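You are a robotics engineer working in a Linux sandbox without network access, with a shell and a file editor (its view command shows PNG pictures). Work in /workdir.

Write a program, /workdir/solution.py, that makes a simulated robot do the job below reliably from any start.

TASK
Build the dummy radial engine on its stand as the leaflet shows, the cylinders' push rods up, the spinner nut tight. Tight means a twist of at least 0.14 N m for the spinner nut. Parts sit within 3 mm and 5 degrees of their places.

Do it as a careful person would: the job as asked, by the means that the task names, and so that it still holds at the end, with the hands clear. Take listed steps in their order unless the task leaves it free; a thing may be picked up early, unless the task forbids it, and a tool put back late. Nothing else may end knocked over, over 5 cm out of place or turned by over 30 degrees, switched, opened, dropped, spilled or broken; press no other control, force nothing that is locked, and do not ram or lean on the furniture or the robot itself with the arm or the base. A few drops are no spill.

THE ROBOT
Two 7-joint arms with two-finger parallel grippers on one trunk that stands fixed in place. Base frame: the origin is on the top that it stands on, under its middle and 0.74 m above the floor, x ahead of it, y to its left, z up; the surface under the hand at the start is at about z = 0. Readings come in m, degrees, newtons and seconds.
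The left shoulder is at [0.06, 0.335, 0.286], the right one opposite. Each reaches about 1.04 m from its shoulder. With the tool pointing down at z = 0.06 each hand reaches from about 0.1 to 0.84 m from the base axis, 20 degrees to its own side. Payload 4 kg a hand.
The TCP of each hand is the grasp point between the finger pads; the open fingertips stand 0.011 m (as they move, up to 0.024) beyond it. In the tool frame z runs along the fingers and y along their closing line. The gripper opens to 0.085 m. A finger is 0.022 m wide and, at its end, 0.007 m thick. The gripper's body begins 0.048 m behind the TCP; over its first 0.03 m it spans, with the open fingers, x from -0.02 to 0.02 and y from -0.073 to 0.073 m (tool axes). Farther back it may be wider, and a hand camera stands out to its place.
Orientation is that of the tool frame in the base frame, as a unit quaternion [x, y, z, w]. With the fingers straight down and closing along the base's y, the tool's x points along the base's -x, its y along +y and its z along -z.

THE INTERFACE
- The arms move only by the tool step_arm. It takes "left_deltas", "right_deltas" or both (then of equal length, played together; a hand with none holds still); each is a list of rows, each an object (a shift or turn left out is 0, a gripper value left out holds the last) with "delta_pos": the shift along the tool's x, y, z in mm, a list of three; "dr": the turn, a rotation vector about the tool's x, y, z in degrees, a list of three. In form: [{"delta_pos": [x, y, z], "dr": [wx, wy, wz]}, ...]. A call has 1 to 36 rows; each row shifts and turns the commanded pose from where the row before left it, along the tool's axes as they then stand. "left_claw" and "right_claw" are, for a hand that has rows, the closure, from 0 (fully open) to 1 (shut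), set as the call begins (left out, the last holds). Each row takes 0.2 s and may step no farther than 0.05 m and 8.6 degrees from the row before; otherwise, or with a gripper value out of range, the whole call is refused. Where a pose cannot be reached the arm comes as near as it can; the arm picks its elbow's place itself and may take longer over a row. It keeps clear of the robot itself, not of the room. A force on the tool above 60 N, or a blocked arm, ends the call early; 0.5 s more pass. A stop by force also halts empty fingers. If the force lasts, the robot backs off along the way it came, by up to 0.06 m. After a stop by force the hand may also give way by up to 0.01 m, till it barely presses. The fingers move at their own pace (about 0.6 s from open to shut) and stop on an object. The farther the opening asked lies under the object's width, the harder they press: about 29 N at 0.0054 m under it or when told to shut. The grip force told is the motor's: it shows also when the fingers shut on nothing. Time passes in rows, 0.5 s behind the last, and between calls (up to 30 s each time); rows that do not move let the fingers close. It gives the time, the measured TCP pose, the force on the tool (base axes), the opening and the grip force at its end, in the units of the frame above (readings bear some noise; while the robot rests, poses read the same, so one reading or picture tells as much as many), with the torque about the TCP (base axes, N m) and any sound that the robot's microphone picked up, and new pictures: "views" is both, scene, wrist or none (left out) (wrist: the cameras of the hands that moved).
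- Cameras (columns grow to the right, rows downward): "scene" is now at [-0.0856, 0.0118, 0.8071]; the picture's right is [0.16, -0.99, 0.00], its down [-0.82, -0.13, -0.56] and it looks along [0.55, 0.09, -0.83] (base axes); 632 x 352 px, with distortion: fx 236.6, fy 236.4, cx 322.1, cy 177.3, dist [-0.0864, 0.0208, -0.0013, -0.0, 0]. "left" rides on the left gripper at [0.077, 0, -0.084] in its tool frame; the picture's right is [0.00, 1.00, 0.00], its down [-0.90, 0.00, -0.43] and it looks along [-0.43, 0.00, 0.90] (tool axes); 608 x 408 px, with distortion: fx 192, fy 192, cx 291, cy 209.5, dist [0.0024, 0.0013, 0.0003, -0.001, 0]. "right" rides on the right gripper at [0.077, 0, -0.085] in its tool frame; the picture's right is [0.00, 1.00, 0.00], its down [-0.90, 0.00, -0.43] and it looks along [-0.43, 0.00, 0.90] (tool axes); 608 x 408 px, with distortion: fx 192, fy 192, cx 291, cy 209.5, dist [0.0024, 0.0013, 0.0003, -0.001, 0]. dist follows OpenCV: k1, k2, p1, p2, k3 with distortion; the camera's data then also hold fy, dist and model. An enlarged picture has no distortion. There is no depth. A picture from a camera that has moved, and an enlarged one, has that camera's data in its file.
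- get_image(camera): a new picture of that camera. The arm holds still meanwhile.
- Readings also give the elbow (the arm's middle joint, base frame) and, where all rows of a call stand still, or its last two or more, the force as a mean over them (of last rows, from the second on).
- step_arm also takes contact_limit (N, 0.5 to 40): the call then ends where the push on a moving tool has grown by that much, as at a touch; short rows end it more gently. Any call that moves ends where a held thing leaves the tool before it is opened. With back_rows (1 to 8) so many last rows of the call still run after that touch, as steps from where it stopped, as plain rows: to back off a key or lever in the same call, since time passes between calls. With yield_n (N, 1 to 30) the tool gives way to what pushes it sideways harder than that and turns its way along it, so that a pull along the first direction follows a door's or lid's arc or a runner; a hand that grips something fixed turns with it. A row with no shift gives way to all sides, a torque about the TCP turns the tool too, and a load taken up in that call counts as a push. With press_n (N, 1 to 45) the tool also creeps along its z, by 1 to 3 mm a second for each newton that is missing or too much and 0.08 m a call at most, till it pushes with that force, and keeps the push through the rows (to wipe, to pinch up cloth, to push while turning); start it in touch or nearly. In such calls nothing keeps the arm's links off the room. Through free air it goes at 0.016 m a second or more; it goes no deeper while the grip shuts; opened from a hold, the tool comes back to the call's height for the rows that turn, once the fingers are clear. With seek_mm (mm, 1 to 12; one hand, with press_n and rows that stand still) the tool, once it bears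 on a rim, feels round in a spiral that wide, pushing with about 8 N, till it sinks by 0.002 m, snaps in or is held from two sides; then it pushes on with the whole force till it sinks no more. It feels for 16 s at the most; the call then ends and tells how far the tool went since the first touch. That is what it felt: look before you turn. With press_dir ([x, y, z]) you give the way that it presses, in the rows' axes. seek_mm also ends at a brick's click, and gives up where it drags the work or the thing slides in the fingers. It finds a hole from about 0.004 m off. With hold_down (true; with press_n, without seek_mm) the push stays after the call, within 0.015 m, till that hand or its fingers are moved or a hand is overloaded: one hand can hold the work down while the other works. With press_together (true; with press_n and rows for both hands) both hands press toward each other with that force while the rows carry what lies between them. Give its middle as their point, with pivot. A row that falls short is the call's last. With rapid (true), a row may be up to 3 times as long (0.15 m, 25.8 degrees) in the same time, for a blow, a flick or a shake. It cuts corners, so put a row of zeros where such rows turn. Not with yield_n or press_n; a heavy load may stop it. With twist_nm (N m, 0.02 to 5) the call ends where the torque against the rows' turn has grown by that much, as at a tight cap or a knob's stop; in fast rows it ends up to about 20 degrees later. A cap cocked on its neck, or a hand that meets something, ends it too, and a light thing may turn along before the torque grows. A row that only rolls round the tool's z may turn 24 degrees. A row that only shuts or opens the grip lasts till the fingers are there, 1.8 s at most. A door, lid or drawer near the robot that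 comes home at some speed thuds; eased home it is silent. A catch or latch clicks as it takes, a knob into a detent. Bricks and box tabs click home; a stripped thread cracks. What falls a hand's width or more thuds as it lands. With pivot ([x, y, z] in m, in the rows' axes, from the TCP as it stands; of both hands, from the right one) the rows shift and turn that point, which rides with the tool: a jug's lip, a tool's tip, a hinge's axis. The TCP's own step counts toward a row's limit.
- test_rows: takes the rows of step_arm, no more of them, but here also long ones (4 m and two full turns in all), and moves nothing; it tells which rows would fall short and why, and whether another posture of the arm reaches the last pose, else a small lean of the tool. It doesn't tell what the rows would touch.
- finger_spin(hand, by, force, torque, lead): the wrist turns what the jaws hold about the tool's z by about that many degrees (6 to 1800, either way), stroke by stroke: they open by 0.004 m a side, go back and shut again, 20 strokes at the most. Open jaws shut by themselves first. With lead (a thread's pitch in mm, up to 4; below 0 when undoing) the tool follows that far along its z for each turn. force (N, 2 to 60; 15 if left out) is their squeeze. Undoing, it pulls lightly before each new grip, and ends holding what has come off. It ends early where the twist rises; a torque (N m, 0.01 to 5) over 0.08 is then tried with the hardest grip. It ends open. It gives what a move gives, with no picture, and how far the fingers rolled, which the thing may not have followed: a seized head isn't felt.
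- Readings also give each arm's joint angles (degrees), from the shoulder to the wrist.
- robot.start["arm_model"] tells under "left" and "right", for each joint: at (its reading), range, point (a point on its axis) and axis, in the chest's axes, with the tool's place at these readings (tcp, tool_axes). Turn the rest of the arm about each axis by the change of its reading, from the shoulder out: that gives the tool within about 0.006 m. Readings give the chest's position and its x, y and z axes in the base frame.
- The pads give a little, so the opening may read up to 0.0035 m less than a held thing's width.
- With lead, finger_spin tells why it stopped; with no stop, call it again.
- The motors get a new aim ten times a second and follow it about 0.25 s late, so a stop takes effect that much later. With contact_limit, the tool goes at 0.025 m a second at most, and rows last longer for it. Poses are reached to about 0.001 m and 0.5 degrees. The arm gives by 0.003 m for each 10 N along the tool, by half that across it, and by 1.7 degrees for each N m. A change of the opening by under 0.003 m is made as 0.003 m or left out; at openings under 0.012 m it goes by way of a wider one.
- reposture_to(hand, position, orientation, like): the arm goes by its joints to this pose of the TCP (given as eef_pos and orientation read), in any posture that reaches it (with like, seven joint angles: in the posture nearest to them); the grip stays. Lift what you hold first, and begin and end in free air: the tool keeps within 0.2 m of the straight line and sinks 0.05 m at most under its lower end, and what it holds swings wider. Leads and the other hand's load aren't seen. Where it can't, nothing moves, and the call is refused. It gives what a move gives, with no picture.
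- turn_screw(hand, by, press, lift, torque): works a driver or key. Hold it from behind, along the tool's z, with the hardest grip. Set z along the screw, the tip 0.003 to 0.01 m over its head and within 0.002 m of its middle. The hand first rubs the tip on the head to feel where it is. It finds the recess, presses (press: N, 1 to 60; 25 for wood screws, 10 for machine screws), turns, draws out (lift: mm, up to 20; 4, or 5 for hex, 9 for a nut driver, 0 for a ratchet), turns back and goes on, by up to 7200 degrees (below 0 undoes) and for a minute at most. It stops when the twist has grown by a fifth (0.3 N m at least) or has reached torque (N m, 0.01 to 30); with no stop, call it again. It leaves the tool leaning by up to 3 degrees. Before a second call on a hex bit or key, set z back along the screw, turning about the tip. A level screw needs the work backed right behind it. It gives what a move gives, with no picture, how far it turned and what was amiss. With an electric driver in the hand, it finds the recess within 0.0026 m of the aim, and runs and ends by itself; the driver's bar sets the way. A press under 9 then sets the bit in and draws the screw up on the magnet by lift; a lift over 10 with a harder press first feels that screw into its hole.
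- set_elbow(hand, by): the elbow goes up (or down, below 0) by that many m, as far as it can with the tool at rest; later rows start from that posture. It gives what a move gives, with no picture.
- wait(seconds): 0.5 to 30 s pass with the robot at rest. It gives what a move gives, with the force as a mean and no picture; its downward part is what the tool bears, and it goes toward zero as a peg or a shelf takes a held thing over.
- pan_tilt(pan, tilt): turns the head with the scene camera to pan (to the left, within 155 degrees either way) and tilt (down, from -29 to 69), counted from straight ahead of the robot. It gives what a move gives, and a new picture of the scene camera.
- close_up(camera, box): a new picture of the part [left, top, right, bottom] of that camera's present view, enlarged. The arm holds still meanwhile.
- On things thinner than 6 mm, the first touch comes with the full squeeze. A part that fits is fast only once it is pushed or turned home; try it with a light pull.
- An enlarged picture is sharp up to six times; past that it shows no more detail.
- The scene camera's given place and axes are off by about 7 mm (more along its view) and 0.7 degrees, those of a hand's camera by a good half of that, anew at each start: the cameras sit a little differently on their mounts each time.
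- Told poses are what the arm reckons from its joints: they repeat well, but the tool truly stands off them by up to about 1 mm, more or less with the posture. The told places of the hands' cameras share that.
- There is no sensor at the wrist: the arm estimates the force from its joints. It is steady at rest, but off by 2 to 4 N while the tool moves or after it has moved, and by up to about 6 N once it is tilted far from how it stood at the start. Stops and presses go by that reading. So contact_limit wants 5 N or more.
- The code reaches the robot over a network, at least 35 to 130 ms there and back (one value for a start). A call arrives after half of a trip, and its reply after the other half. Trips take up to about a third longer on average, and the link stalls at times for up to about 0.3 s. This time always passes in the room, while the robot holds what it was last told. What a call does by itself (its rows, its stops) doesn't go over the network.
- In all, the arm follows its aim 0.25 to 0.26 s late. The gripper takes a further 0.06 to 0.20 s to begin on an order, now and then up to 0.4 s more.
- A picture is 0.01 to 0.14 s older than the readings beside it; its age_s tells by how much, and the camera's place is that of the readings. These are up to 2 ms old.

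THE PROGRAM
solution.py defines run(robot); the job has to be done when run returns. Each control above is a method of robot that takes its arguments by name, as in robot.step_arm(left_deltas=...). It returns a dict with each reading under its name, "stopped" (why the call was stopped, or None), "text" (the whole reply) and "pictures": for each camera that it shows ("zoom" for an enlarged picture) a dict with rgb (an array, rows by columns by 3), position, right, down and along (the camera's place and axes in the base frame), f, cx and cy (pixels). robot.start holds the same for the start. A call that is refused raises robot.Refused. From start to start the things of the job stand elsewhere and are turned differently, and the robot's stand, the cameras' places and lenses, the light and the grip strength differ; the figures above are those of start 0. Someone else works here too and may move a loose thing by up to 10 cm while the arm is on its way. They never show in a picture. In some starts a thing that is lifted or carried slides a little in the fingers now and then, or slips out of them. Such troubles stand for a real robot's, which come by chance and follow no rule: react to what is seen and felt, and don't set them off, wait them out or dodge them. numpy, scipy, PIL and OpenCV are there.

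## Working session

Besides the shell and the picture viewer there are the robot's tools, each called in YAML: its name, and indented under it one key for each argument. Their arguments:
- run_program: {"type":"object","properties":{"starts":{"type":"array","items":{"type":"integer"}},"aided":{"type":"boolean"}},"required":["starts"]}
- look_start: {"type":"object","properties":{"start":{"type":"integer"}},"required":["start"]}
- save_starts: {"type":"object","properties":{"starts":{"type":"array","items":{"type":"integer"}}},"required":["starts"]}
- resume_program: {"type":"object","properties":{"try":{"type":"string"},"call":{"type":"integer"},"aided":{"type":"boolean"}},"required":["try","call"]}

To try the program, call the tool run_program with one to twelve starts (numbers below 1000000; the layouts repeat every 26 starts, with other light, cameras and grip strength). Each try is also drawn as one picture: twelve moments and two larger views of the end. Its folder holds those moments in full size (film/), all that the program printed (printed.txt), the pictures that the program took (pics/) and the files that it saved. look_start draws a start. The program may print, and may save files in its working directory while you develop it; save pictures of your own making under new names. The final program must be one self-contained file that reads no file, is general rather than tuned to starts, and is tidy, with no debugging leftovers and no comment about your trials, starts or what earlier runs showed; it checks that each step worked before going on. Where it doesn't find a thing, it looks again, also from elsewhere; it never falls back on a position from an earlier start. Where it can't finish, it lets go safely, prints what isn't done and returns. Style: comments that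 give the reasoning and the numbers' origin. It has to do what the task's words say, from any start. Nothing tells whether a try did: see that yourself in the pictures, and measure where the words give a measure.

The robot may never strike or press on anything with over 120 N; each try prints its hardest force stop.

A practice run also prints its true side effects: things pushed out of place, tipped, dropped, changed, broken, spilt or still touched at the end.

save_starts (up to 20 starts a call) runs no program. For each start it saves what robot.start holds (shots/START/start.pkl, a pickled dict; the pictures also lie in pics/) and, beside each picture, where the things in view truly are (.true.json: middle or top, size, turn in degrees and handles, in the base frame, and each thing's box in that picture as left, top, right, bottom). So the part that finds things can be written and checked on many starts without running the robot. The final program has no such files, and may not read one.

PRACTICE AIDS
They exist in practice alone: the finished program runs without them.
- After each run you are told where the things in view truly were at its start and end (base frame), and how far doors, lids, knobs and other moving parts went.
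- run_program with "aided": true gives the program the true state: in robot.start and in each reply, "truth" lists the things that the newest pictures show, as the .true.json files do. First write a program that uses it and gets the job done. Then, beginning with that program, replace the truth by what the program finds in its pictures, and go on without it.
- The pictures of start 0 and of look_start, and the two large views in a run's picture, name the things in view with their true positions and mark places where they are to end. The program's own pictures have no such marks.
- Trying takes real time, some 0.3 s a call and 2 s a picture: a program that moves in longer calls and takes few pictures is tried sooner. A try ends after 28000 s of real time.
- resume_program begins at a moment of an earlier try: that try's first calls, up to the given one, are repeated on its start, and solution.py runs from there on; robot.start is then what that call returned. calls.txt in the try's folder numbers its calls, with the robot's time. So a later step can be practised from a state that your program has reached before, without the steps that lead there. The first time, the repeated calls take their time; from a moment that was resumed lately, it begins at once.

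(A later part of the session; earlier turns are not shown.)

View /workdir/tmp/m.png

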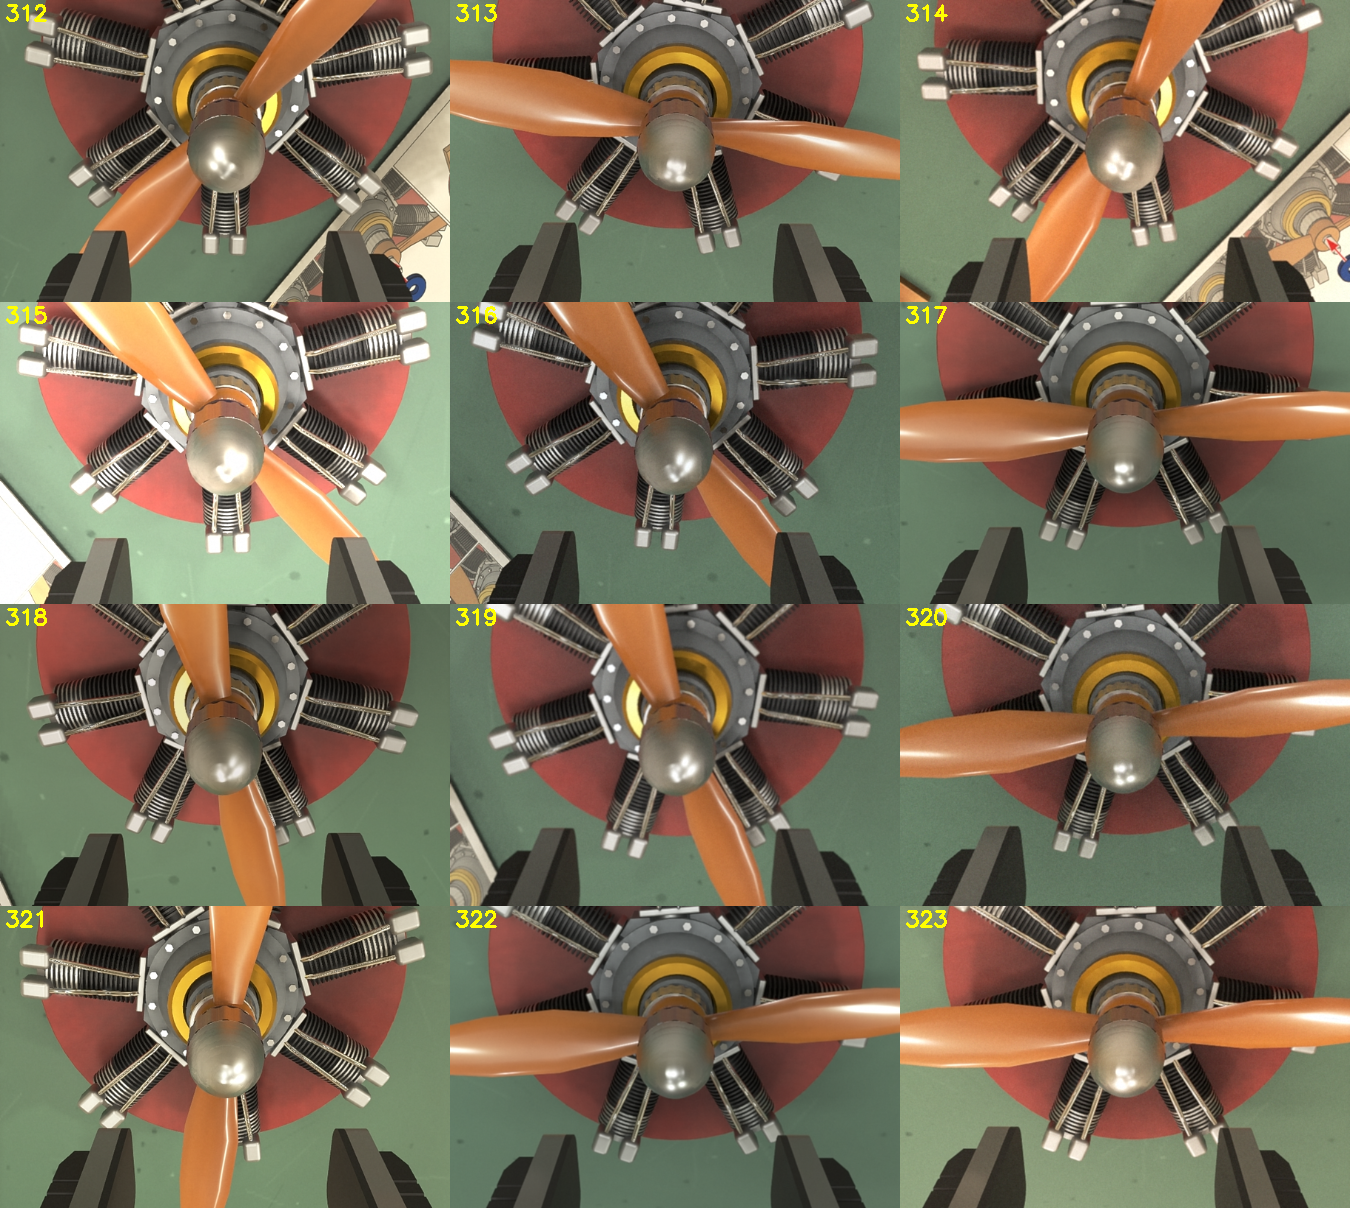

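run_program:
  starts: [324,325,326,327,328,329,330,331,332,333,334,335]

```text
start 324: the program ran to its end; ended at 883 s after 465 calls; force stops 0; side effects: none; picture: runs/037_start324/film.png
truly, at the start (base frame, m): finned cylinder middle [0.263, -0.409, 0.015], turned 163.0 degrees; finned cylinder middle [0.154, -0.384, 0.015], turned 172.0 degrees; finned cylinder middle [0.316, -0.319, 0.015], turned 94.0 degrees; finned cylinder middle [0.19, -0.132, 0.015], turned 2.0 degrees; finned cylinder middle [0.16, -0.239, 0.015], turned -41.0 degrees; finned cylinder middle [0.32, -0.119, 0.015], turned 55.0 degrees; finned cylinder middle [0.245, -0.315, 0.015], turned 48.0 degrees; crankcase cover middle [0.835, -0.28, 0.015], turned -49.0 degrees; ignition ring middle [0.635, -0.253, 0.005], turned 25.0 degrees; drive hub middle [0.434, -0.088, 0.006], turned 73.0 degrees; wooden propeller middle [0.519, -0.382, 0.006], turned 10.0 degrees; propeller washer middle [0.722, -0.335, 0.016], turned 2.0 degrees; spinner nut middle [0.373, -0.289, 0.013], turned 88.0 degrees; leaflet middle [0.511, 0.076, 0.133], turned -9.0 degrees
truly, at the end (base frame, m): finned cylinder middle [0.393, -0.221, 0.059], turned -166.0 degrees; finned cylinder middle [0.425, -0.26, 0.059], turned -116.0 degrees; finned cylinder middle [0.404, -0.171, 0.059], turned 142.0 degrees; finned cylinder middle [0.506, -0.22, 0.059], turned -13.0 degrees; finned cylinder middle [0.475, -0.26, 0.059], turned -64.0 degrees; finned cylinder middle [0.496, -0.17, 0.059], turned 39.0 degrees; finned cylinder middle [0.45, -0.149, 0.059], turned 90.0 degrees; crankcase cover middle [0.45, -0.207, 0.083], turned -49.0 degrees; ignition ring middle [0.45, -0.208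, 0.087], turned 30.0 degrees; drive hub middle [0.45, -0.207, 0.104], turned 68.0 degrees; wooden propeller middle [0.45, -0.208, 0.116], turned 1.0 degrees; propeller washer middle [0.45, -0.207, 0.124], turned 1.0 degrees; spinner nut middle [0.45, -0.207, 0.143], turned 48.0 degrees
Setback: the fingers missed the cylinder.
Setback: the spinner nut slipped out.
The engine is built and its nut is tight.

start 325: the program ran to its end; ended at 897 s after 437 calls; force stops 0; side effects: none; picture: runs/037_start325/film.png
truly, at the start (base frame, m): finned cylinder middle [0.39, -0.32, 0.015], turned -7.0 degrees; finned cylinder middle [0.193, -0.113, 0.015], turned -163.0 degrees; finned cylinder middle [0.158, -0.362, 0.015], turned -120.0 degrees; finned cylinder middle [0.042, -0.185, 0.015], turned -73.0 degrees; finned cylinder middle [0.338, -0.394, 0.015], turned -170.0 degrees; finned cylinder middle [0.323, -0.223, 0.015], turned 77.0 degrees; finned cylinder middle [0.124, -0.245, 0.015], turned -116.0 degrees; crankcase cover middle [0.658, -0.162, 0.015], turned -149.0 degrees; ignition ring middle [0.898, -0.38, 0.005], turned -106.0 degrees; drive hub middle [0.246, -0.282, 0.006], turned 110.0 degrees; wooden propeller middle [0.644, -0.393, 0.006], turned -2.0 degrees; propeller washer middle [0.615, -0.322, 0.016], turned -10.0 degrees; spinner nut middle [0.796, -0.121, 0.013], turned 153.0 degrees; leaflet middle [0.533, 0.075, 0.133], turned -18.0 degrees
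truly, at the end (base frame, m): finned cylinder middle [0.507, -0.22, 0.059], turned -13.0 degrees; finned cylinder middle [0.393, -0.22, 0.059], turned -167.0 degrees; finned cylinder middle [0.496, -0.171, 0.059], turned 38.0 degrees; finned cylinder middle [0.475, -0.26, 0.059], turned -64.0 degrees; finned cylinder middle [0.405, -0.171, 0.059], turned 141.0 degrees; finned cylinder middle [0.45, -0.149, 0.059], turned 90.0 degrees; finned cylinder middle [0.425, -0.26, 0.059], turned -116.0 degrees; crankcase cover middle [0.45, -0.208, 0.083], turned -147.0 degrees; ignition ring middle [0.449, -0.208, 0.087], turned -108.0 degrees; drive hub middle [0.45, -0.207, 0.104], turned 111.0 degrees; wooden propeller middle [0.45, -0.208, 0.116], turned 0.0 degrees; propeller washer middle [0.45, -0.207, 0.124], turned -14.0 degrees; spinner nut middle [0.45, -0.207, 0.143], turned 138.0 degrees
The engine is built and its nut is tight.

start 326: the program ran to its end; ended at 675 s after 376 calls; force stops 0; side effects: none; picture: runs/037_start326/film.png
truly, at the start (base frame, m): finned cylinder middle [0.665, 0.181, 0.015], turned 166.0 degrees; finned cylinder middle [0.681, 0.358, 0.015], turned 24.0 degrees; finned cylinder middle [0.548, 0.221, 0.015], turned 133.0 degrees; finned cylinder middle [0.48, 0.306, 0.015], turned 81.0 degrees; finned cylinder middle [0.573, 0.115, 0.015], turned -122.0 degrees; finned cylinder middle [0.716, -0.078, 0.015], turned 130.0 degrees; finned cylinder middle [0.793, 0.287, 0.015], turned 101.0 degrees; crankcase cover middle [0.043, 0.179, 0.015], turned -172.0 degrees; ignition ring middle [0.19, 0.216, 0.005], turned 103.0 degrees; drive hub middle [0.547, 0.32, 0.006], turned 126.0 degrees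; wooden propeller middle [0.332, 0.333, 0.006], turned -12.0 degrees; propeller washer middle [0.151, 0.138, 0.016], turned 159.0 degrees; spinner nut middle [0.289, 0.156, 0.013], turned -66.0 degrees; leaflet middle [0.389, -0.122, 0.133], turned 174.0 degrees; washer peg middle [0.151, 0.138, 0.011], turned 159.0 degrees
truly, at the end (base frame, m): finned cylinder middle [0.343, 0.17, 0.059], turned 167.0 degrees; finned cylinder middle [0.375, 0.21, 0.059], turned 115.0 degrees; finned cylinder middle [0.425, 0.21, 0.059], turned 64.0 degrees; finned cylinder middle [0.354, 0.121, 0.059], turned -142.0 degrees; finned cylinder middle [0.4, 0.099, 0.059], turned -91.0 degrees; finned cylinder middle [0.446, 0.12, 0.059], turned -39.0 degrees; crankcase cover middle [0.4, 0.157, 0.083], turned -178.0 degrees; ignition ring middle [0.4, 0.157, 0.087], turned 103.0 degrees; wooden propeller middle [0.4, 0.157, 0.116], turned -1.0 degrees; propeller washer middle [0.4, 0.157, 0.124], turned 129.0 degrees; spinner nut middle [0.311, 0.195, 0.012], turned -35.0 degrees
Setback: the fingers missed the spinner nut.
Setback: the fingers missed the cylinder.
Not finished: no spinner nut can be found and reached. Still to be fitted: spinner nut.

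start 327: the program ran to its end; ended at 749 s after 365 calls; force stops 0; side effects: none; picture: runs/037_start327/film.png
truly, at the start (base frame, m): finned cylinder middle [0.597, 0.201, 0.015], turned -112.0 degrees; finned cylinder middle [0.64, 0.13, 0.015], turned 11.0 degrees; finned cylinder middle [0.46, 0.395, 0.015], turned 161.0 degrees; finned cylinder middle [0.616, 0.414, 0.015], turned -156.0 degrees; finned cylinder middle [0.814, 0.287, 0.015], turned 68.0 degrees; finned cylinder middle [0.742, 0.212, 0.015], turned -120.0 degrees; finned cylinder middle [0.658, 0.321, 0.015], turned -91.0 degrees; crankcase cover middle [0.131, 0.14, 0.015], turned 32.0 degrees; ignition ring middle [0.265, 0.074, 0.005], turned -60.0 degrees; drive hub middle [0.285, 0.263, 0.006], turned -87.0 degrees; wooden propeller middle [0.494, 0.305, 0.006], turned 1.0 degrees; propeller washer middle [0.327, 0.338, 0.016], turned -144.0 degrees; spinner nut middle [0.183, 0.392, 0.013], turned 92.0 degrees; leaflet middle [0.548, -0.025, 0.133], turned -179.0 degrees; washer peg middle [0.327, 0.338, 0.011], turned -144.0 degrees
truly, at the end (base frame, m): finned cylinder middle [0.496, 0.171, 0.059], turned -39.0 degrees; finned cylinder middle [0.507, 0.22, 0.059], turned 13.0 degrees; finned cylinder middle [0.425, 0.26, 0.059], turned 116.0 degrees; finned cylinder middle [0.393, 0.22, 0.059], turned 167.0 degrees; finned cylinder middle [0.475, 0.26, 0.059], turned 64.0 degrees; finned cylinder middle [0.404, 0.171, 0.059], turned -141.0 degrees; finned cylinder middle [0.45, 0.148, 0.059], turned -90.0 degrees; crankcase cover middle [0.45, 0.207, 0.083], turned 37.0 degrees; ignition ring middle [0.45, 0.208, 0.087], turned -60.0 degrees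; drive hub middle [0.45, 0.207, 0.104], turned -77.0 degrees; wooden propeller middle [0.45, 0.207, 0.116], turned 0.0 degrees; propeller washer middle [0.45, 0.207, 0.124], turned -146.0 degrees; spinner nut middle [0.45, 0.207, 0.143], turned 119.0 degrees
The engine is built and its nut is tight.

start 328: the program ran to its end; ended at 985 s after 472 calls; force stops 0; side effects: none; picture: runs/037_start328/film.png
truly, at the start (base frame, m): finned cylinder middle [0.686, 0.154, 0.015], turned 74.0 degrees; finned cylinder middle [0.573, 0.264, 0.015], turned -14.0 degrees; finned cylinder middle [0.521, 0.057, 0.015], turned 21.0 degrees; finned cylinder middle [0.76, 0.115, 0.015], turned -76.0 degrees; finned cylinder middle [0.609, 0.06, 0.015], turned 167.0 degrees; finned cylinder middle [0.915, 0.3, 0.015], turned 26.0 degrees; finned cylinder middle [0.757, 0.234, 0.015], turned 83.0 degrees; crankcase cover middle [0.218, 0.082, 0.015], turned 159.0 degrees; ignition ring middle [0.329, 0.048, 0.005], turned 32.0 degrees; drive hub middle [0.056, 0.235, 0.006], turned 139.0 degrees; wooden propeller middle [0.495, 0.334, 0.006], turned -12.0 degrees; propeller washer middle [0.207, 0.318, 0.016], turned 176.0 degrees; spinner nut middle [0.3, 0.182, 0.013], turned -88.0 degrees; leaflet middle [0.525, -0.128, 0.133], turned 175.0 degrees
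truly, at the end (base frame, m): finned cylinder middle [0.475, 0.21, 0.059], turned 64.0 degrees; finned cylinder middle [0.495, 0.121, 0.059], turned -39.0 degrees; finned cylinder middle [0.507, 0.17, 0.059], turned 13.0 degrees; finned cylinder middle [0.45, 0.099, 0.059], turned -90.0 degrees; finned cylinder middle [0.393, 0.17, 0.059], turned 167.0 degrees; finned cylinder middle [0.404, 0.121, 0.059], turned -142.0 degrees; finned cylinder middle [0.424, 0.21, 0.059], turned 116.0 degrees; crankcase cover middle [0.45, 0.157, 0.083], turned 163.0 degrees; ignition ring middle [0.45, 0.157, 0.087], turned 32.0 degrees; drive hub middle [0.45, 0.157, 0.104], turned 105.0 degrees; wooden propeller middle [0.45, 0.157, 0.116], turned -8.0 degrees; propeller washer middle [0.45, 0.157, 0.124], turned 171.0 degrees; spinner nut middle [0.45, 0.157, 0.143], turned 166.0 degrees
Setback: the spinner nut slipped out.
Setback: the spinner nut slipped out.
The engine is built and its nut is tight.

start 329: the program ran to its end; ended at 759 s after 367 calls; force stops 0; side effects: none; picture: runs/037_start329/film.png
truly, at the start (base frame, m): finned cylinder middle [0.495, -0.312, 0.015], turned 92.0 degrees; finned cylinder middle [0.312, -0.256, 0.015], turned -56.0 degrees; finned cylinder middle [0.179, -0.3, 0.015], turned -131.0 degrees; finned cylinder middle [0.112, -0.061, 0.015], turned -143.0 degrees; finned cylinder middle [0.177, -0.367, 0.015], turned 7.0 degrees; finned cylinder middle [0.14, -0.14, 0.015], turned -92.0 degrees; finned cylinder middle [0.248, -0.165, 0.015], turned 105.0 degrees; crankcase cover middle [0.756, -0.411, 0.015], turned -33.0 degrees; ignition ring middle [0.634, -0.247, 0.005], turned -2.0 degrees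; drive hub middle [0.529, -0.091, 0.006], turned 128.0 degrees; wooden propeller middle [0.495, -0.401, 0.006], turned 8.0 degrees; propeller washer middle [0.75, -0.273, 0.016], turned -9.0 degrees; spinner nut middle [0.789, -0.148, 0.013], turned -101.0 degrees; leaflet middle [0.421, 0.059, 0.133], turned 5.0 degrees
truly, at the end (base frame, m): finned cylinder middle [0.45, -0.149, 0.059], turned 90.0 degrees; finned cylinder middle [0.475, -0.26, 0.059], turned -65.0 degrees; finned cylinder middle [0.496, -0.171, 0.059], turned 39.0 degrees; finned cylinder middle [0.393, -0.22, 0.059], turned -168.0 degrees; finned cylinder middle [0.507, -0.22, 0.059], turned -13.0 degrees; finned cylinder middle [0.425, -0.26, 0.059], turned -116.0 degrees; finned cylinder middle [0.405, -0.171, 0.059], turned 142.0 degrees; crankcase cover middle [0.45, -0.207, 0.083], turned -33.0 degrees; ignition ring middle [0.451, -0.207, 0.087], turned -1.0 degrees; drive hub middle [0.45, -0.208, 0.104], turned 140.0 degrees; wooden propeller middle [0.45, -0.208, 0.116], turned 1.0 degrees; propeller washer middle [0.45, -0.207, 0.124], turned -9.0 degrees; spinner nut middle [0.45, -0.207, 0.143], turned 120.0 degrees
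The engine is built and its nut is tight.

start 330: the program ran to its end; ended at 781 s after 367 calls; force stops 0; side effects: none; picture: runs/037_start330/film.png
truly, at the start (base frame, m): finned cylinder middle [0.486, 0.425, 0.015], turned 31.0 degrees; finned cylinder middle [0.759, 0.134, 0.015], turned 166.0 degrees; finned cylinder middle [0.697, 0.25, 0.015], turned 143.0 degrees; finned cylinder middle [0.649, 0.171, 0.015], turned -158.0 degrees; finned cylinder middle [0.702, 0.372, 0.015], turned -131.0 degrees; finned cylinder middle [0.849, 0.288, 0.015], turned -71.0 degrees; finned cylinder middle [0.787, 0.277, 0.015], turned -71.0 degrees; crankcase cover middle [0.302, 0.188, 0.015], turned 136.0 degrees; ignition ring middle [0.23, 0.04, 0.005], turned -1.0 degrees; drive hub middle [0.569, 0.2, 0.006], turned 162.0 degrees; wooden propeller middle [0.464, 0.323, 0.006], turned -15.0 degrees; propeller washer middle [0.277, 0.357, 0.016], turned -158.0 degrees; spinner nut middle [0.21, 0.399, 0.013], turned -11.0 degrees; leaflet middle [0.501, -0.074, 0.133], turned -173.0 degrees; washer peg middle [0.277, 0.357, 0.011], turned -158.0 degrees
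truly, at the end (base frame, m): finned cylinder middle [0.507, 0.22, 0.059], turned 13.0 degrees; finned cylinder middle [0.424, 0.26, 0.059], turned 116.0 degrees; finned cylinder middle [0.393, 0.22, 0.059], turned 167.0 degrees; finned cylinder middle [0.404, 0.17, 0.059], turned -141.0 degrees; finned cylinder middle [0.45, 0.148, 0.059], turned -90.0 degrees; finned cylinder middle [0.475, 0.26, 0.059], turned 64.0 degrees; finned cylinder middle [0.495, 0.171, 0.059], turned -38.0 degrees; crankcase cover middle [0.45, 0.207, 0.083], turned 136.0 degrees; ignition ring middle [0.45, 0.207, 0.087], turned -1.0 degrees; drive hub middle [0.45, 0.207, 0.104], turned 157.0 degrees; wooden propeller middle [0.45, 0.207, 0.116], turned 1.0 degrees; propeller washer middle [0.45, 0.207, 0.124], turned -156.0 degrees; spinner nut middle [0.45, 0.207, 0.143], turned 121.0 degrees
The engine is built and its nut is tight.

start 331: the program ran to its end; ended at 929 s after 436 calls; force stops 0; side effects: none; picture: runs/037_start331/film.png
truly, at the start (base frame, m): finned cylinder middle [0.355, -0.282, 0.015], turned -17.0 degrees; finned cylinder middle [0.155, -0.265, 0.015], turned -141.0 degrees; finned cylinder middle [0.071, -0.101, 0.015], turned -156.0 degrees; finned cylinder middle [0.24, -0.083, 0.015], turned 162.0 degrees; finned cylinder middle [0.243, -0.162, 0.015], turned 111.0 degrees; finned cylinder middle [0.259, -0.382, 0.015], turned 94.0 degrees; finned cylinder middle [0.15, -0.183, 0.015], turned 106.0 degrees; crankcase cover middle [0.844, -0.33, 0.015], turned -172.0 degrees; ignition ring middle [0.794, -0.095, 0.005], turned -177.0 degrees; drive hub middle [0.744, -0.363, 0.006], turned 96.0 degrees; wooden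 propeller middle [0.467, -0.356, 0.006], turned -179.0 degrees; propeller washer middle [0.645, -0.395, 0.016], turned -34.0 degrees; spinner nut middle [0.672, -0.128, 0.013], turned 22.0 degrees; leaflet middle [0.445, 0.085, 0.133], turned 9.0 degrees
truly, at the end (base frame, m): finned cylinder middle [0.507, -0.22, 0.059], turned -13.0 degrees; finned cylinder middle [0.425, -0.26, 0.059], turned -116.0 degrees; finned cylinder middle [0.475, -0.26, 0.059], turned -65.0 degrees; finned cylinder middle [0.404, -0.171, 0.059], turned 142.0 degrees; finned cylinder middle [0.45, -0.148, 0.059], turned 90.0 degrees; finned cylinder middle [0.393, -0.22, 0.059], turned -167.0 degrees; finned cylinder middle [0.496, -0.171, 0.059], turned 39.0 degrees; crankcase cover middle [0.45, -0.207, 0.083], turned -177.0 degrees; ignition ring middle [0.45, -0.206, 0.087], turned -178.0 degrees; drive hub middle [0.45, -0.207, 0.104], turned 97.0 degrees; wooden propeller middle [0.45, -0.207, 0.116], turned -179.0 degrees; propeller washer middle [0.45, -0.207, 0.124], turned -36.0 degrees; spinner nut middle [0.45, -0.207, 0.143], turned -75.0 degrees
Setback: the fingers missed the cylinder.
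The engine is built and its nut is tight.

start 332: the program ran to its end; ended at 854 s after 416 calls; force stops 0; side effects: none; picture: runs/037_start332/film.png
truly, at the start (base frame, m): finned cylinder middle [0.21, -0.041, 0.015], turned 153.0 degrees; finned cylinder middle [-0.027, -0.197, 0.015], turned -94.0 degrees; finned cylinder middle [0.255, -0.174, 0.015], turned 91.0 degrees; finned cylinder middle [0.103, -0.166, 0.015], turned -178.0 degrees; finned cylinder middle [0.255, -0.318, 0.015], turned 158.0 degrees; finned cylinder middle [0.367, -0.297, 0.015], turned -30.0 degrees; finned cylinder middle [0.179, -0.247, 0.015], turned 112.0 degrees; crankcase cover middle [0.584, -0.101, 0.015], turned -8.0 degrees; ignition ring middle [0.785, -0.233, 0.005], turned -127.0 degrees; drive hub middle [0.586, -0.176, 0.006], turned 65.0 degrees; wooden propeller middle [0.438, -0.365, 0.006], turned 0.0 degrees; propeller washer middle [0.677, -0.261, 0.016], turned -25.0 degrees; spinner nut middle [0.713, -0.085, 0.013], turned -46.0 degrees; leaflet middle [0.499, 0.109, 0.133], turned -14.0 degrees; washer peg middle [0.677, -0.261, 0.011], turned -25.0 degrees
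truly, at the end (base frame, m): finned cylinder middle [0.446, -0.121, 0.059], turned 39.0 degrees; finned cylinder middle [0.343, -0.171, 0.059], turned -167.0 degrees; finned cylinder middle [0.4, -0.099, 0.059], turned 90.0 degrees; finned cylinder middle [0.375, -0.21, 0.059], turned -115.0 degrees; finned cylinder middle [0.354, -0.121, 0.059], turned 142.0 degrees; finned cylinder middle [0.456, -0.17, 0.059], turned -13.0 degrees; finned cylinder middle [0.425, -0.21, 0.059], turned -64.0 degrees; crankcase cover middle [0.4, -0.157, 0.083], turned -8.0 degrees; ignition ring middle [0.4, -0.158, 0.087], turned -126.0 degrees; drive hub middle [0.4, -0.157, 0.104], turned 52.0 degrees; wooden propeller middle [0.4, -0.157, 0.116], turned 1.0 degrees; propeller washer middle [0.4, -0.157, 0.124], turned -26.0 degrees; spinner nut middle [0.4, -0.157, 0.143], turned -101.0 degrees
Setback: the fingers missed the cylinder.
The engine is built and its nut is tight.

start 333: the program ran to its end; ended at 832 s after 417 calls; force stops 0; side effects: none; picture: runs/037_start333/film.png
truly, at the start (base frame, m): finned cylinder middle [0.64, 0.302, 0.015], turned 53.0 degrees; finned cylinder middle [0.733, 0.102, 0.015], turned 171.0 degrees; finned cylinder middle [0.743, 0.38, 0.015], turned -34.0 degrees; finned cylinder middle [0.849, 0.397, 0.015], turned -114.0 degrees; finned cylinder middle [0.752, 0.279, 0.015], turned -113.0 degrees; finned cylinder middle [0.647, 0.207, 0.015], turned 1.0 degrees; finned cylinder middle [0.563, 0.294, 0.015], turned -139.0 degrees; crankcase cover middle [0.221, 0.18, 0.015], turned 162.0 degrees; ignition ring middle [0.321, 0.372, 0.005], turned -19.0 degrees; drive hub middle [0.112, 0.264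, 0.006], turned 74.0 degrees; wooden propeller middle [0.479, 0.396, 0.006], turned 156.0 degrees; propeller washer middle [0.172, 0.313, 0.016], turned 171.0 degrees; spinner nut middle [0.19, 0.41, 0.013], turned 90.0 degrees; leaflet middle [0.56, -0.07, 0.133], turned -171.0 degrees; washer peg middle [0.172, 0.313, 0.011], turned 171.0 degrees
truly, at the end (base frame, m): finned cylinder middle [0.475, 0.259, 0.059], turned 64.0 degrees; finned cylinder middle [0.393, 0.22, 0.059], turned 168.0 degrees; finned cylinder middle [0.495, 0.171, 0.059], turned -38.0 degrees; finned cylinder middle [0.425, 0.259, 0.059], turned 116.0 degrees; finned cylinder middle [0.45, 0.148, 0.059], turned -90.0 degrees; finned cylinder middle [0.507, 0.22, 0.059], turned 13.0 degrees; finned cylinder middle [0.405, 0.171, 0.059], turned -141.0 degrees; crankcase cover middle [0.45, 0.207, 0.083], turned 162.0 degrees; ignition ring middle [0.45, 0.206, 0.087], turned -19.0 degrees; drive hub middle [0.45, 0.207, 0.104], turned 73.0 degrees; wooden propeller middle [0.45, 0.207, 0.116], turned -179.0 degrees; propeller washer middle [0.45, 0.207, 0.124], turned -172.0 degrees; spinner nut middle [0.45, 0.207, 0.143], turned 35.0 degrees
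Setback: the cylinder does not go on.
The engine is built and its nut is tight.

start 334: the program ran to its end; ended at 812 s after 410 calls; force stops 0; side effects: none; picture: runs/037_start334/film.png
truly, at the start (base frame, m): finned cylinder middle [0.462, 0.363, 0.015], turned -49.0 degrees; finned cylinder middle [0.516, 0.277, 0.015], turned 17.0 degrees; finned cylinder middle [0.763, 0.204, 0.015], turned 145.0 degrees; finned cylinder middle [0.552, 0.086, 0.015], turned -109.0 degrees; finned cylinder middle [0.621, 0.162, 0.015], turned -129.0 degrees; finned cylinder middle [0.458, 0.05, 0.015], turned 12.0 degrees; finned cylinder middle [0.633, 0.066, 0.015], turned 128.0 degrees; crankcase cover middle [0.13, 0.108, 0.015], turned 173.0 degrees; ignition ring middle [0.104, 0.237, 0.005], turned -8.0 degrees; drive hub middle [0.222, 0.14, 0.006], turned 70.0 degrees; wooden propeller middle [0.232, 0.34, 0.006], turned -13.0 degrees; propeller washer middle [0.19, 0.227, 0.016], turned 147.0 degrees; spinner nut middle [0.275, 0.078, 0.013], turned 40.0 degrees; leaflet middle [0.49, -0.093, 0.133], turned -178.0 degrees
truly, at the end (base frame, m): finned cylinder middle [0.445, 0.121, 0.059], turned -38.0 degrees; finned cylinder middle [0.425, 0.209, 0.059], turned 64.0 degrees; finned cylinder middle [0.343, 0.17, 0.059], turned 167.0 degrees; finned cylinder middle [0.4, 0.099, 0.059], turned -90.0 degrees; finned cylinder middle [0.355, 0.121, 0.059], turned -141.0 degrees; finned cylinder middle [0.457, 0.17, 0.059], turned 13.0 degrees; finned cylinder middle [0.375, 0.209, 0.059], turned 115.0 degrees; crankcase cover middle [0.4, 0.157, 0.083], turned 173.0 degrees; ignition ring middle [0.401, 0.157, 0.087],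 turned -9.0 degrees; drive hub middle [0.4, 0.157, 0.104], turned 49.0 degrees; wooden propeller middle [0.4, 0.157, 0.116], turned 1.0 degrees; propeller washer middle [0.4, 0.157, 0.124], turned 141.0 degrees; spinner nut middle [0.4, 0.157, 0.143], turned -74.0 degrees
The engine is built and its nut is tight.

start 335: the program ran to its end; ended at 936 s after 462 calls; force stops 0; side effects: none; picture: runs/037_start335/film.png
truly, at the start (base frame, m): finned cylinder middle [0.677, -0.006, 0.015], turned -113.0 degrees; finned cylinder middle [0.7, 0.079, 0.015], turned -175.0 degrees; finned cylinder middle [0.663, 0.2, 0.015], turned 31.0 degrees; finned cylinder middle [0.755, 0.182, 0.015], turned -36.0 degrees; finned cylinder middle [0.724, 0.342, 0.015], turned -50.0 degrees; finned cylinder middle [0.611, 0.091, 0.015], turned 150.0 degrees; finned cylinder middle [0.522, 0.209, 0.015], turned 109.0 degrees; crankcase cover middle [0.215, 0.071, 0.015], turned -170.0 degrees; ignition ring middle [-0.054, 0.3, 0.005], turned -49.0 degrees; drive hub middle [0.407, 0.047, 0.006], turned 95.0 degrees; wooden propeller middle [0.434, 0.331, 0.006], turned 169.0 degrees; propeller washer middle [0.253, 0.285, 0.016], turned 153.0 degrees; spinner nut middle [0.269, 0.158, 0.013], turned 108.0 degrees; leaflet middle [0.378, -0.13, 0.133], turned 178.0 degrees; washer peg middle [0.253, 0.285, 0.011], turned 153.0 degrees
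truly, at the end (base frame, m): finned cylinder middle [0.355, 0.121, 0.059], turned -142.0 degrees; finned cylinder middle [0.343, 0.17, 0.059], turned 167.0 degrees; finned cylinder middle [0.457, 0.17, 0.059], turned 13.0 degrees; finned cylinder middle [0.446, 0.121, 0.059], turned -39.0 degrees; finned cylinder middle [0.4, 0.098, 0.059], turned -90.0 degrees; finned cylinder middle [0.375, 0.209, 0.059], turned 116.0 degrees; finned cylinder middle [0.426, 0.21, 0.059], turned 64.0 degrees; crankcase cover middle [0.4, 0.157, 0.083], turned -171.0 degrees; ignition ring middle [0.4, 0.157, 0.087], turned -48.0 degrees; drive hub middle [0.4, 0.157, 0.104], turned 96.0 degrees; wooden propeller middle [0.4, 0.157, 0.116], turned 148.0 degrees; propeller washer middle [0.4, 0.157, 0.124], turned 128.0 degrees; spinner nut middle [0.4, 0.157, 0.143], turned 106.0 degrees
Setback: the fingers missed the drive hub.
Setback: the spinner nut slipped out.
The engine is built and its nut is tight.
```

```bash
cd /workdir; tail -75 runs/037_start335/calls.txt | awk '{printf "%s:%s:%s  ", $1, $2, $4} END {print ""}'; ls runs/037_start335/pics | grep png | tail -30 | tr '\n' ' '; cat > mpics.py <<'EOF'
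import sys, glob, cv2, numpy as np
r = sys.argv[1]; a, b = int(sys.argv[2]), int(sys.argv[3]); W = int(sys.argv[4]) if len(sys.argv) > 4 else 340
fs = [f for f in sorted(glob.glob(f'runs/{r}/pics/*.png')) if a <= int(f.split('/')[-1].split('_')[0]) <= b]
ims = []
for f in fs:
    im = cv2.resize(cv2.imread(f), (W, W * 2 // 3), interpolation=cv2.INTER_AREA); cv2.putText(im, f.split('/')[-1][:-4], (5, 16), 0, .5, (0, 255, 255), 1); ims.append(im)
n = 1360 // W
while len(ims) % n: ims.append(0 * ims[0])
cv2.imwrite('tmp/m.png', np.vstack([np.hstack(ims[i:i + n]) for i in range(0, len(ims), n)]))
EOF
```

```text
387:641.9:reposture_to  388:647.2:reposture_to  389:648.3:reposture_to  390:648.4:get_image  391:648.6:close_up  392:649.0:close_up  393:650.7:reposture_to  394:653.3:reposture_to  395:654.3:step_arm  396:654.4:get_image  397:654.6:close_up  398:656.3:step_arm  399:658.7:step_arm  400:660.4:step_arm  401:662.0:step_arm  402:665.1:reposture_to  403:666.5:step_arm  404:666.6:close_up  405:668.5:step_arm  406:669.8:step_arm  407:670.8:step_arm  408:672.2:step_arm  409:673.5:reposture_to  410:676.0:reposture_to  411:676.1:get_image  412:676.3:close_up  413:678.1:reposture_to  414:681.2:reposture_to  415:682.2:step_arm  416:682.3:get_image  417:682.5:close_up  418:684.6:step_arm  419:687.0:step_arm  420:688.2:step_arm  421:690.2:step_arm  422:691.5:reposture_to  423:694.3:reposture_to  424:697.4:reposture_to  425:698.8:reposture_to  426:700.2:step_arm  427:700.3:close_up  428:702.1:step_arm  429:703.0:step_arm  430:704.7:step_arm  431:706.1:step_arm  432:707.6:reposture_to  433:710.5:reposture_to  434:711.5:step_arm  435:711.6:get_image  436:711.8:close_up  437:713.5:step_arm  438:715.9:step_arm  439:717.1:step_arm  440:718.8:step_arm  441:720.0:reposture_to  442:722.4:reposture_to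  443:723.6:step_arm  444:723.7:close_up  445:724.9:step_arm  446:726.2:step_arm  447:728.1:step_arm  448:730.0:step_arm  449:731.9:step_arm  450:803.9:finger_spin  451:875.1:finger_spin  452:901.0:finger_spin  453:912.7:finger_spin  454:924.1:finger_spin  455:925.1:step_arm  456:926.5:step_arm  457:926.6:close_up  458:927.7:step_arm  459:930.3:wait  460:934.4:reposture_to  461:935.7:reposture_to  
351_zoom.png 356_left.png 357_zoom.png 365_zoom.png 373_left.png 374_zoom.png 380_left.png 381_zoom.png 390_zoom.png 395_zoom.png 401_left.png 402_zoom.png 410_zoom.png 421_left.png 422_zoom.png 434_left.png 435_zoom.png 436_zoom.png 440_left.png 441_zoom.png 449_zoom.png 456_left.png 457_zoom.png 461_left.png 462_zoom.png 473_zoom.png 481_left.png 482_zoom.png 490_zoom.png 507_zoom.png 
```

```bash
cd /workdir && python mpics.py 037_start335 365 510 340; sed -n 335,390p runs/037_start335/calls.txt | awk '{printf "%s:%s:%s  ", $1, $2, $4} END {print ""}'
```

```text
335:542.7:reposture_to  336:554.2:reposture_to  337:555.3:reposture_to  338:556.3:step_arm  339:556.4:get_image  340:556.6:close_up  341:558.4:step_arm  342:560.8:step_arm  343:561.8:step_arm  344:563.4:step_arm  345:564.7:reposture_to  346:567.1:reposture_to  347:568.3:step_arm  348:568.4:close_up  349:569.3:step_arm  350:570.6:step_arm  351:572.1:step_arm  352:573.5:step_arm  353:573.6:close_up  354:574.6:step_arm  355:576.1:reposture_to  356:577.5:reposture_to  357:590.9:reposture_to  358:591.9:step_arm  359:592.0:get_image  360:592.2:close_up  361:593.7:step_arm  362:596.1:step_arm  363:597.6:step_arm  364:599.0:step_arm  365:611.1:reposture_to  366:612.5:step_arm  367:612.6:close_up  368:614.5:step_arm  369:615.4:step_arm  370:616.4:step_arm  371:617.8:step_arm  372:619.3:reposture_to  373:620.4:reposture_to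  374:623.0:reposture_to  375:625.6:reposture_to  376:626.6:step_arm  377:626.7:get_image  378:626.9:close_up  379:628.6:step_arm  380:631.0:step_arm  381:632.7:step_arm  382:634.3:step_arm  383:636.2:reposture_to  384:638.8:wait  385:639.8:step_arm  386:640.6:step_arm  387:641.9:reposture_to  388:647.2:reposture_to  389:648.3:reposture_to  390:648.4:get_image  
```

View /workdir/tmp/m.png

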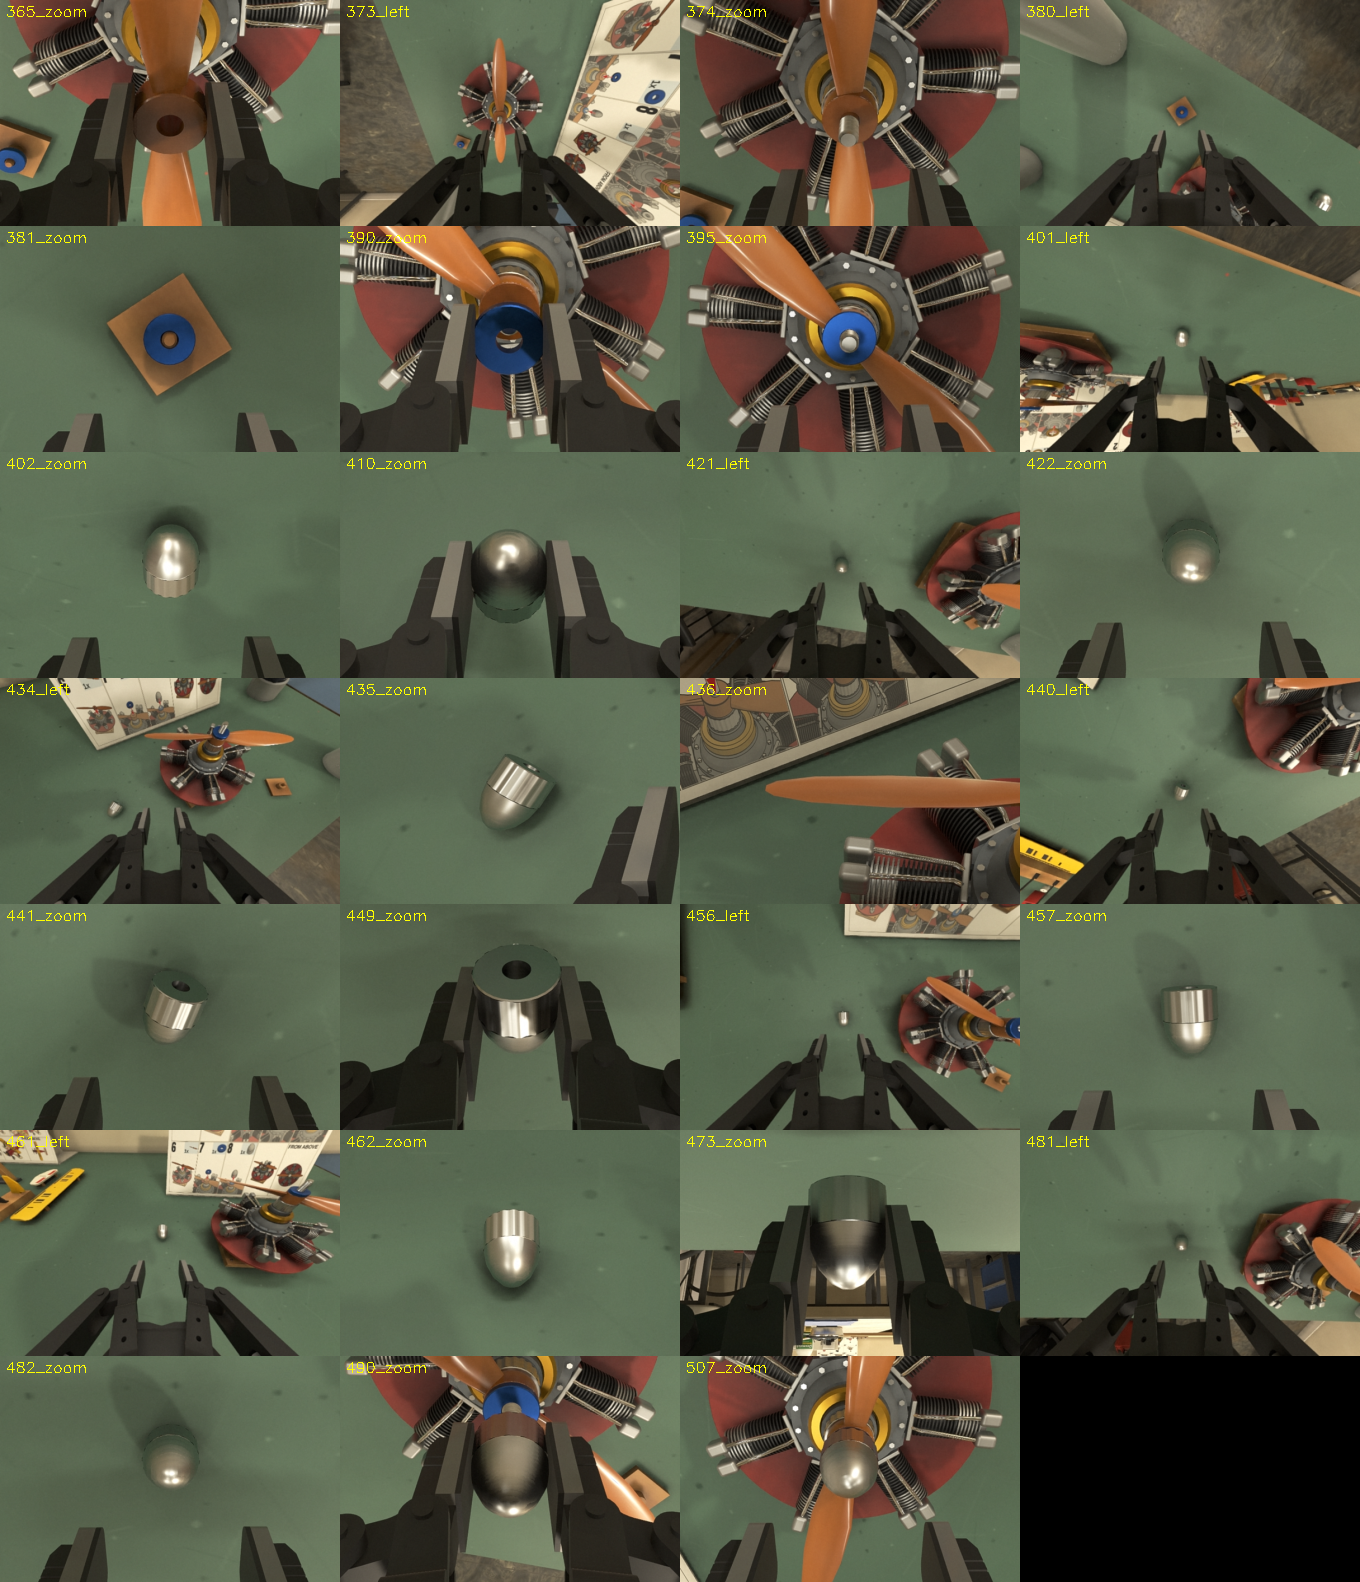

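```bash
cd /workdir && ls runs/037_start328/pics | grep png | tail -42 | tr '\n' ' '; echo; sed -n 335,475p runs/037_start328/calls.txt | awk '{printf "%s:%s:%s  ", $1, $2, substr($4,1,4)} END {print ""}'; python mpics.py 037_start328 355 530 272
```

```text
337_zoom.png 342_left.png 343_zoom.png 349_left.png 350_zoom.png 358_zoom.png 363_zoom.png 369_left.png 370_zoom.png 380_zoom.png 386_left.png 387_zoom.png 390_left.png 391_zoom.png 403_left.png 404_zoom.png 406_left.png 407_zoom.png 408_zoom.png 411_left.png 412_zoom.png 415_left.png 416_zoom.png 426_zoom.png 434_left.png 435_zoom.png 446_left.png 448_left.png 449_zoom.png 452_left.png 453_zoom.png 454_zoom.png 461_zoom.png 468_left.png 469_zoom.png 474_left.png 475_zoom.png 486_zoom.png 494_left.png 495_zoom.png 503_zoom.png 520_zoom.png 
335:568.7:step  336:568.8:clos  337:570.8:step  338:571.8:step  339:572.8:step  340:574.2:step  341:575.7:repo  342:575.8:get_  343:576.1:clos  344:581.8:repo  345:582.9:step  346:583.0:get_  347:583.3:clos  348:585.5:step  349:588.0:step  350:589.2:step  351:591.3:step  352:593.6:repo  353:596.3:wait  354:597.5:step  355:598.6:step  356:602.0:repo  357:602.1:get_  358:602.4:clos  359:606.7:repo  360:606.9:get_  361:607.1:clos  362:607.5:clos  363:613.4:repo  364:614.6:step  365:614.8:get_  366:615.0:clos  367:616.6:repo  368:617.4:step  369:617.6:get_  370:617.9:clos  371:619.5:step  372:621.9:step  373:623.7:step  374:625.3:step  375:632.2:repo  376:639.0:repo  377:640.6:step  378:640.8:clos  379:642.7:step  380:643.6:step  381:644.7:step  382:646.1:step  383:647.8:repo  384:650.9:repo  385:652.0:step  386:652.1:get_  387:652.4:clos  388:654.1:step  389:656.7:step  390:658.5:step  391:660.1:step  392:661.5:repo  393:664.2:wait  394:665.4:step  395:666.7:step  396:668.7:repo  397:668.8:get_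  398:671.4:repo  399:671.5:get_  400:671.7:clos  401:676.8:repo  402:677.9:step  403:678.0:get_  404:678.3:clos  405:678.8:clos  406:680.4:step  407:682.9:step  408:684.2:step  409:685.8:step  410:700.3:repo  411:701.7:step  412:701.9:clos  413:703.9:step  414:704.8:step  415:705.9:step  416:707.3:step  417:709.4:repo  418:709.5:get_  419:709.8:clos  420:712.1:repo  421:725.5:repo  422:726.7:repo  423:728.0:step  424:728.2:get_  425:728.4:clos  426:730.7:step  427:733.2:step  428:734.9:step  429:737.0:step  430:739.1:repo  431:742.1:repo  432:745.3:repo  433:746.3:repo  434:747.8:step  435:748.0:clos  436:749.9:step  437:751.1:step  438:752.3:step  439:753.9:step  440:755.4:repo  441:758.0:repo  442:759.1:step  443:759.2:get_  444:759.5:clos  445:761.2:step  446:763.7:step  447:764.9:step  448:766.4:step  449:767.7:repo  450:773.0:repo  451:774.2:step  452:774.4:clos  453:775.4:step  454:776.8:step  455:778.9:step  456:780.9:step  457:782.9:step  458:854.7:fing  459:925.8:fing  460:952.0:fing  461:963.3:fing  462:974.7:fing  463:975.8:step  464:977.2:step  465:977.4:clos  466:978.5:step  467:981.2:wait  468:984.8:repo  
```

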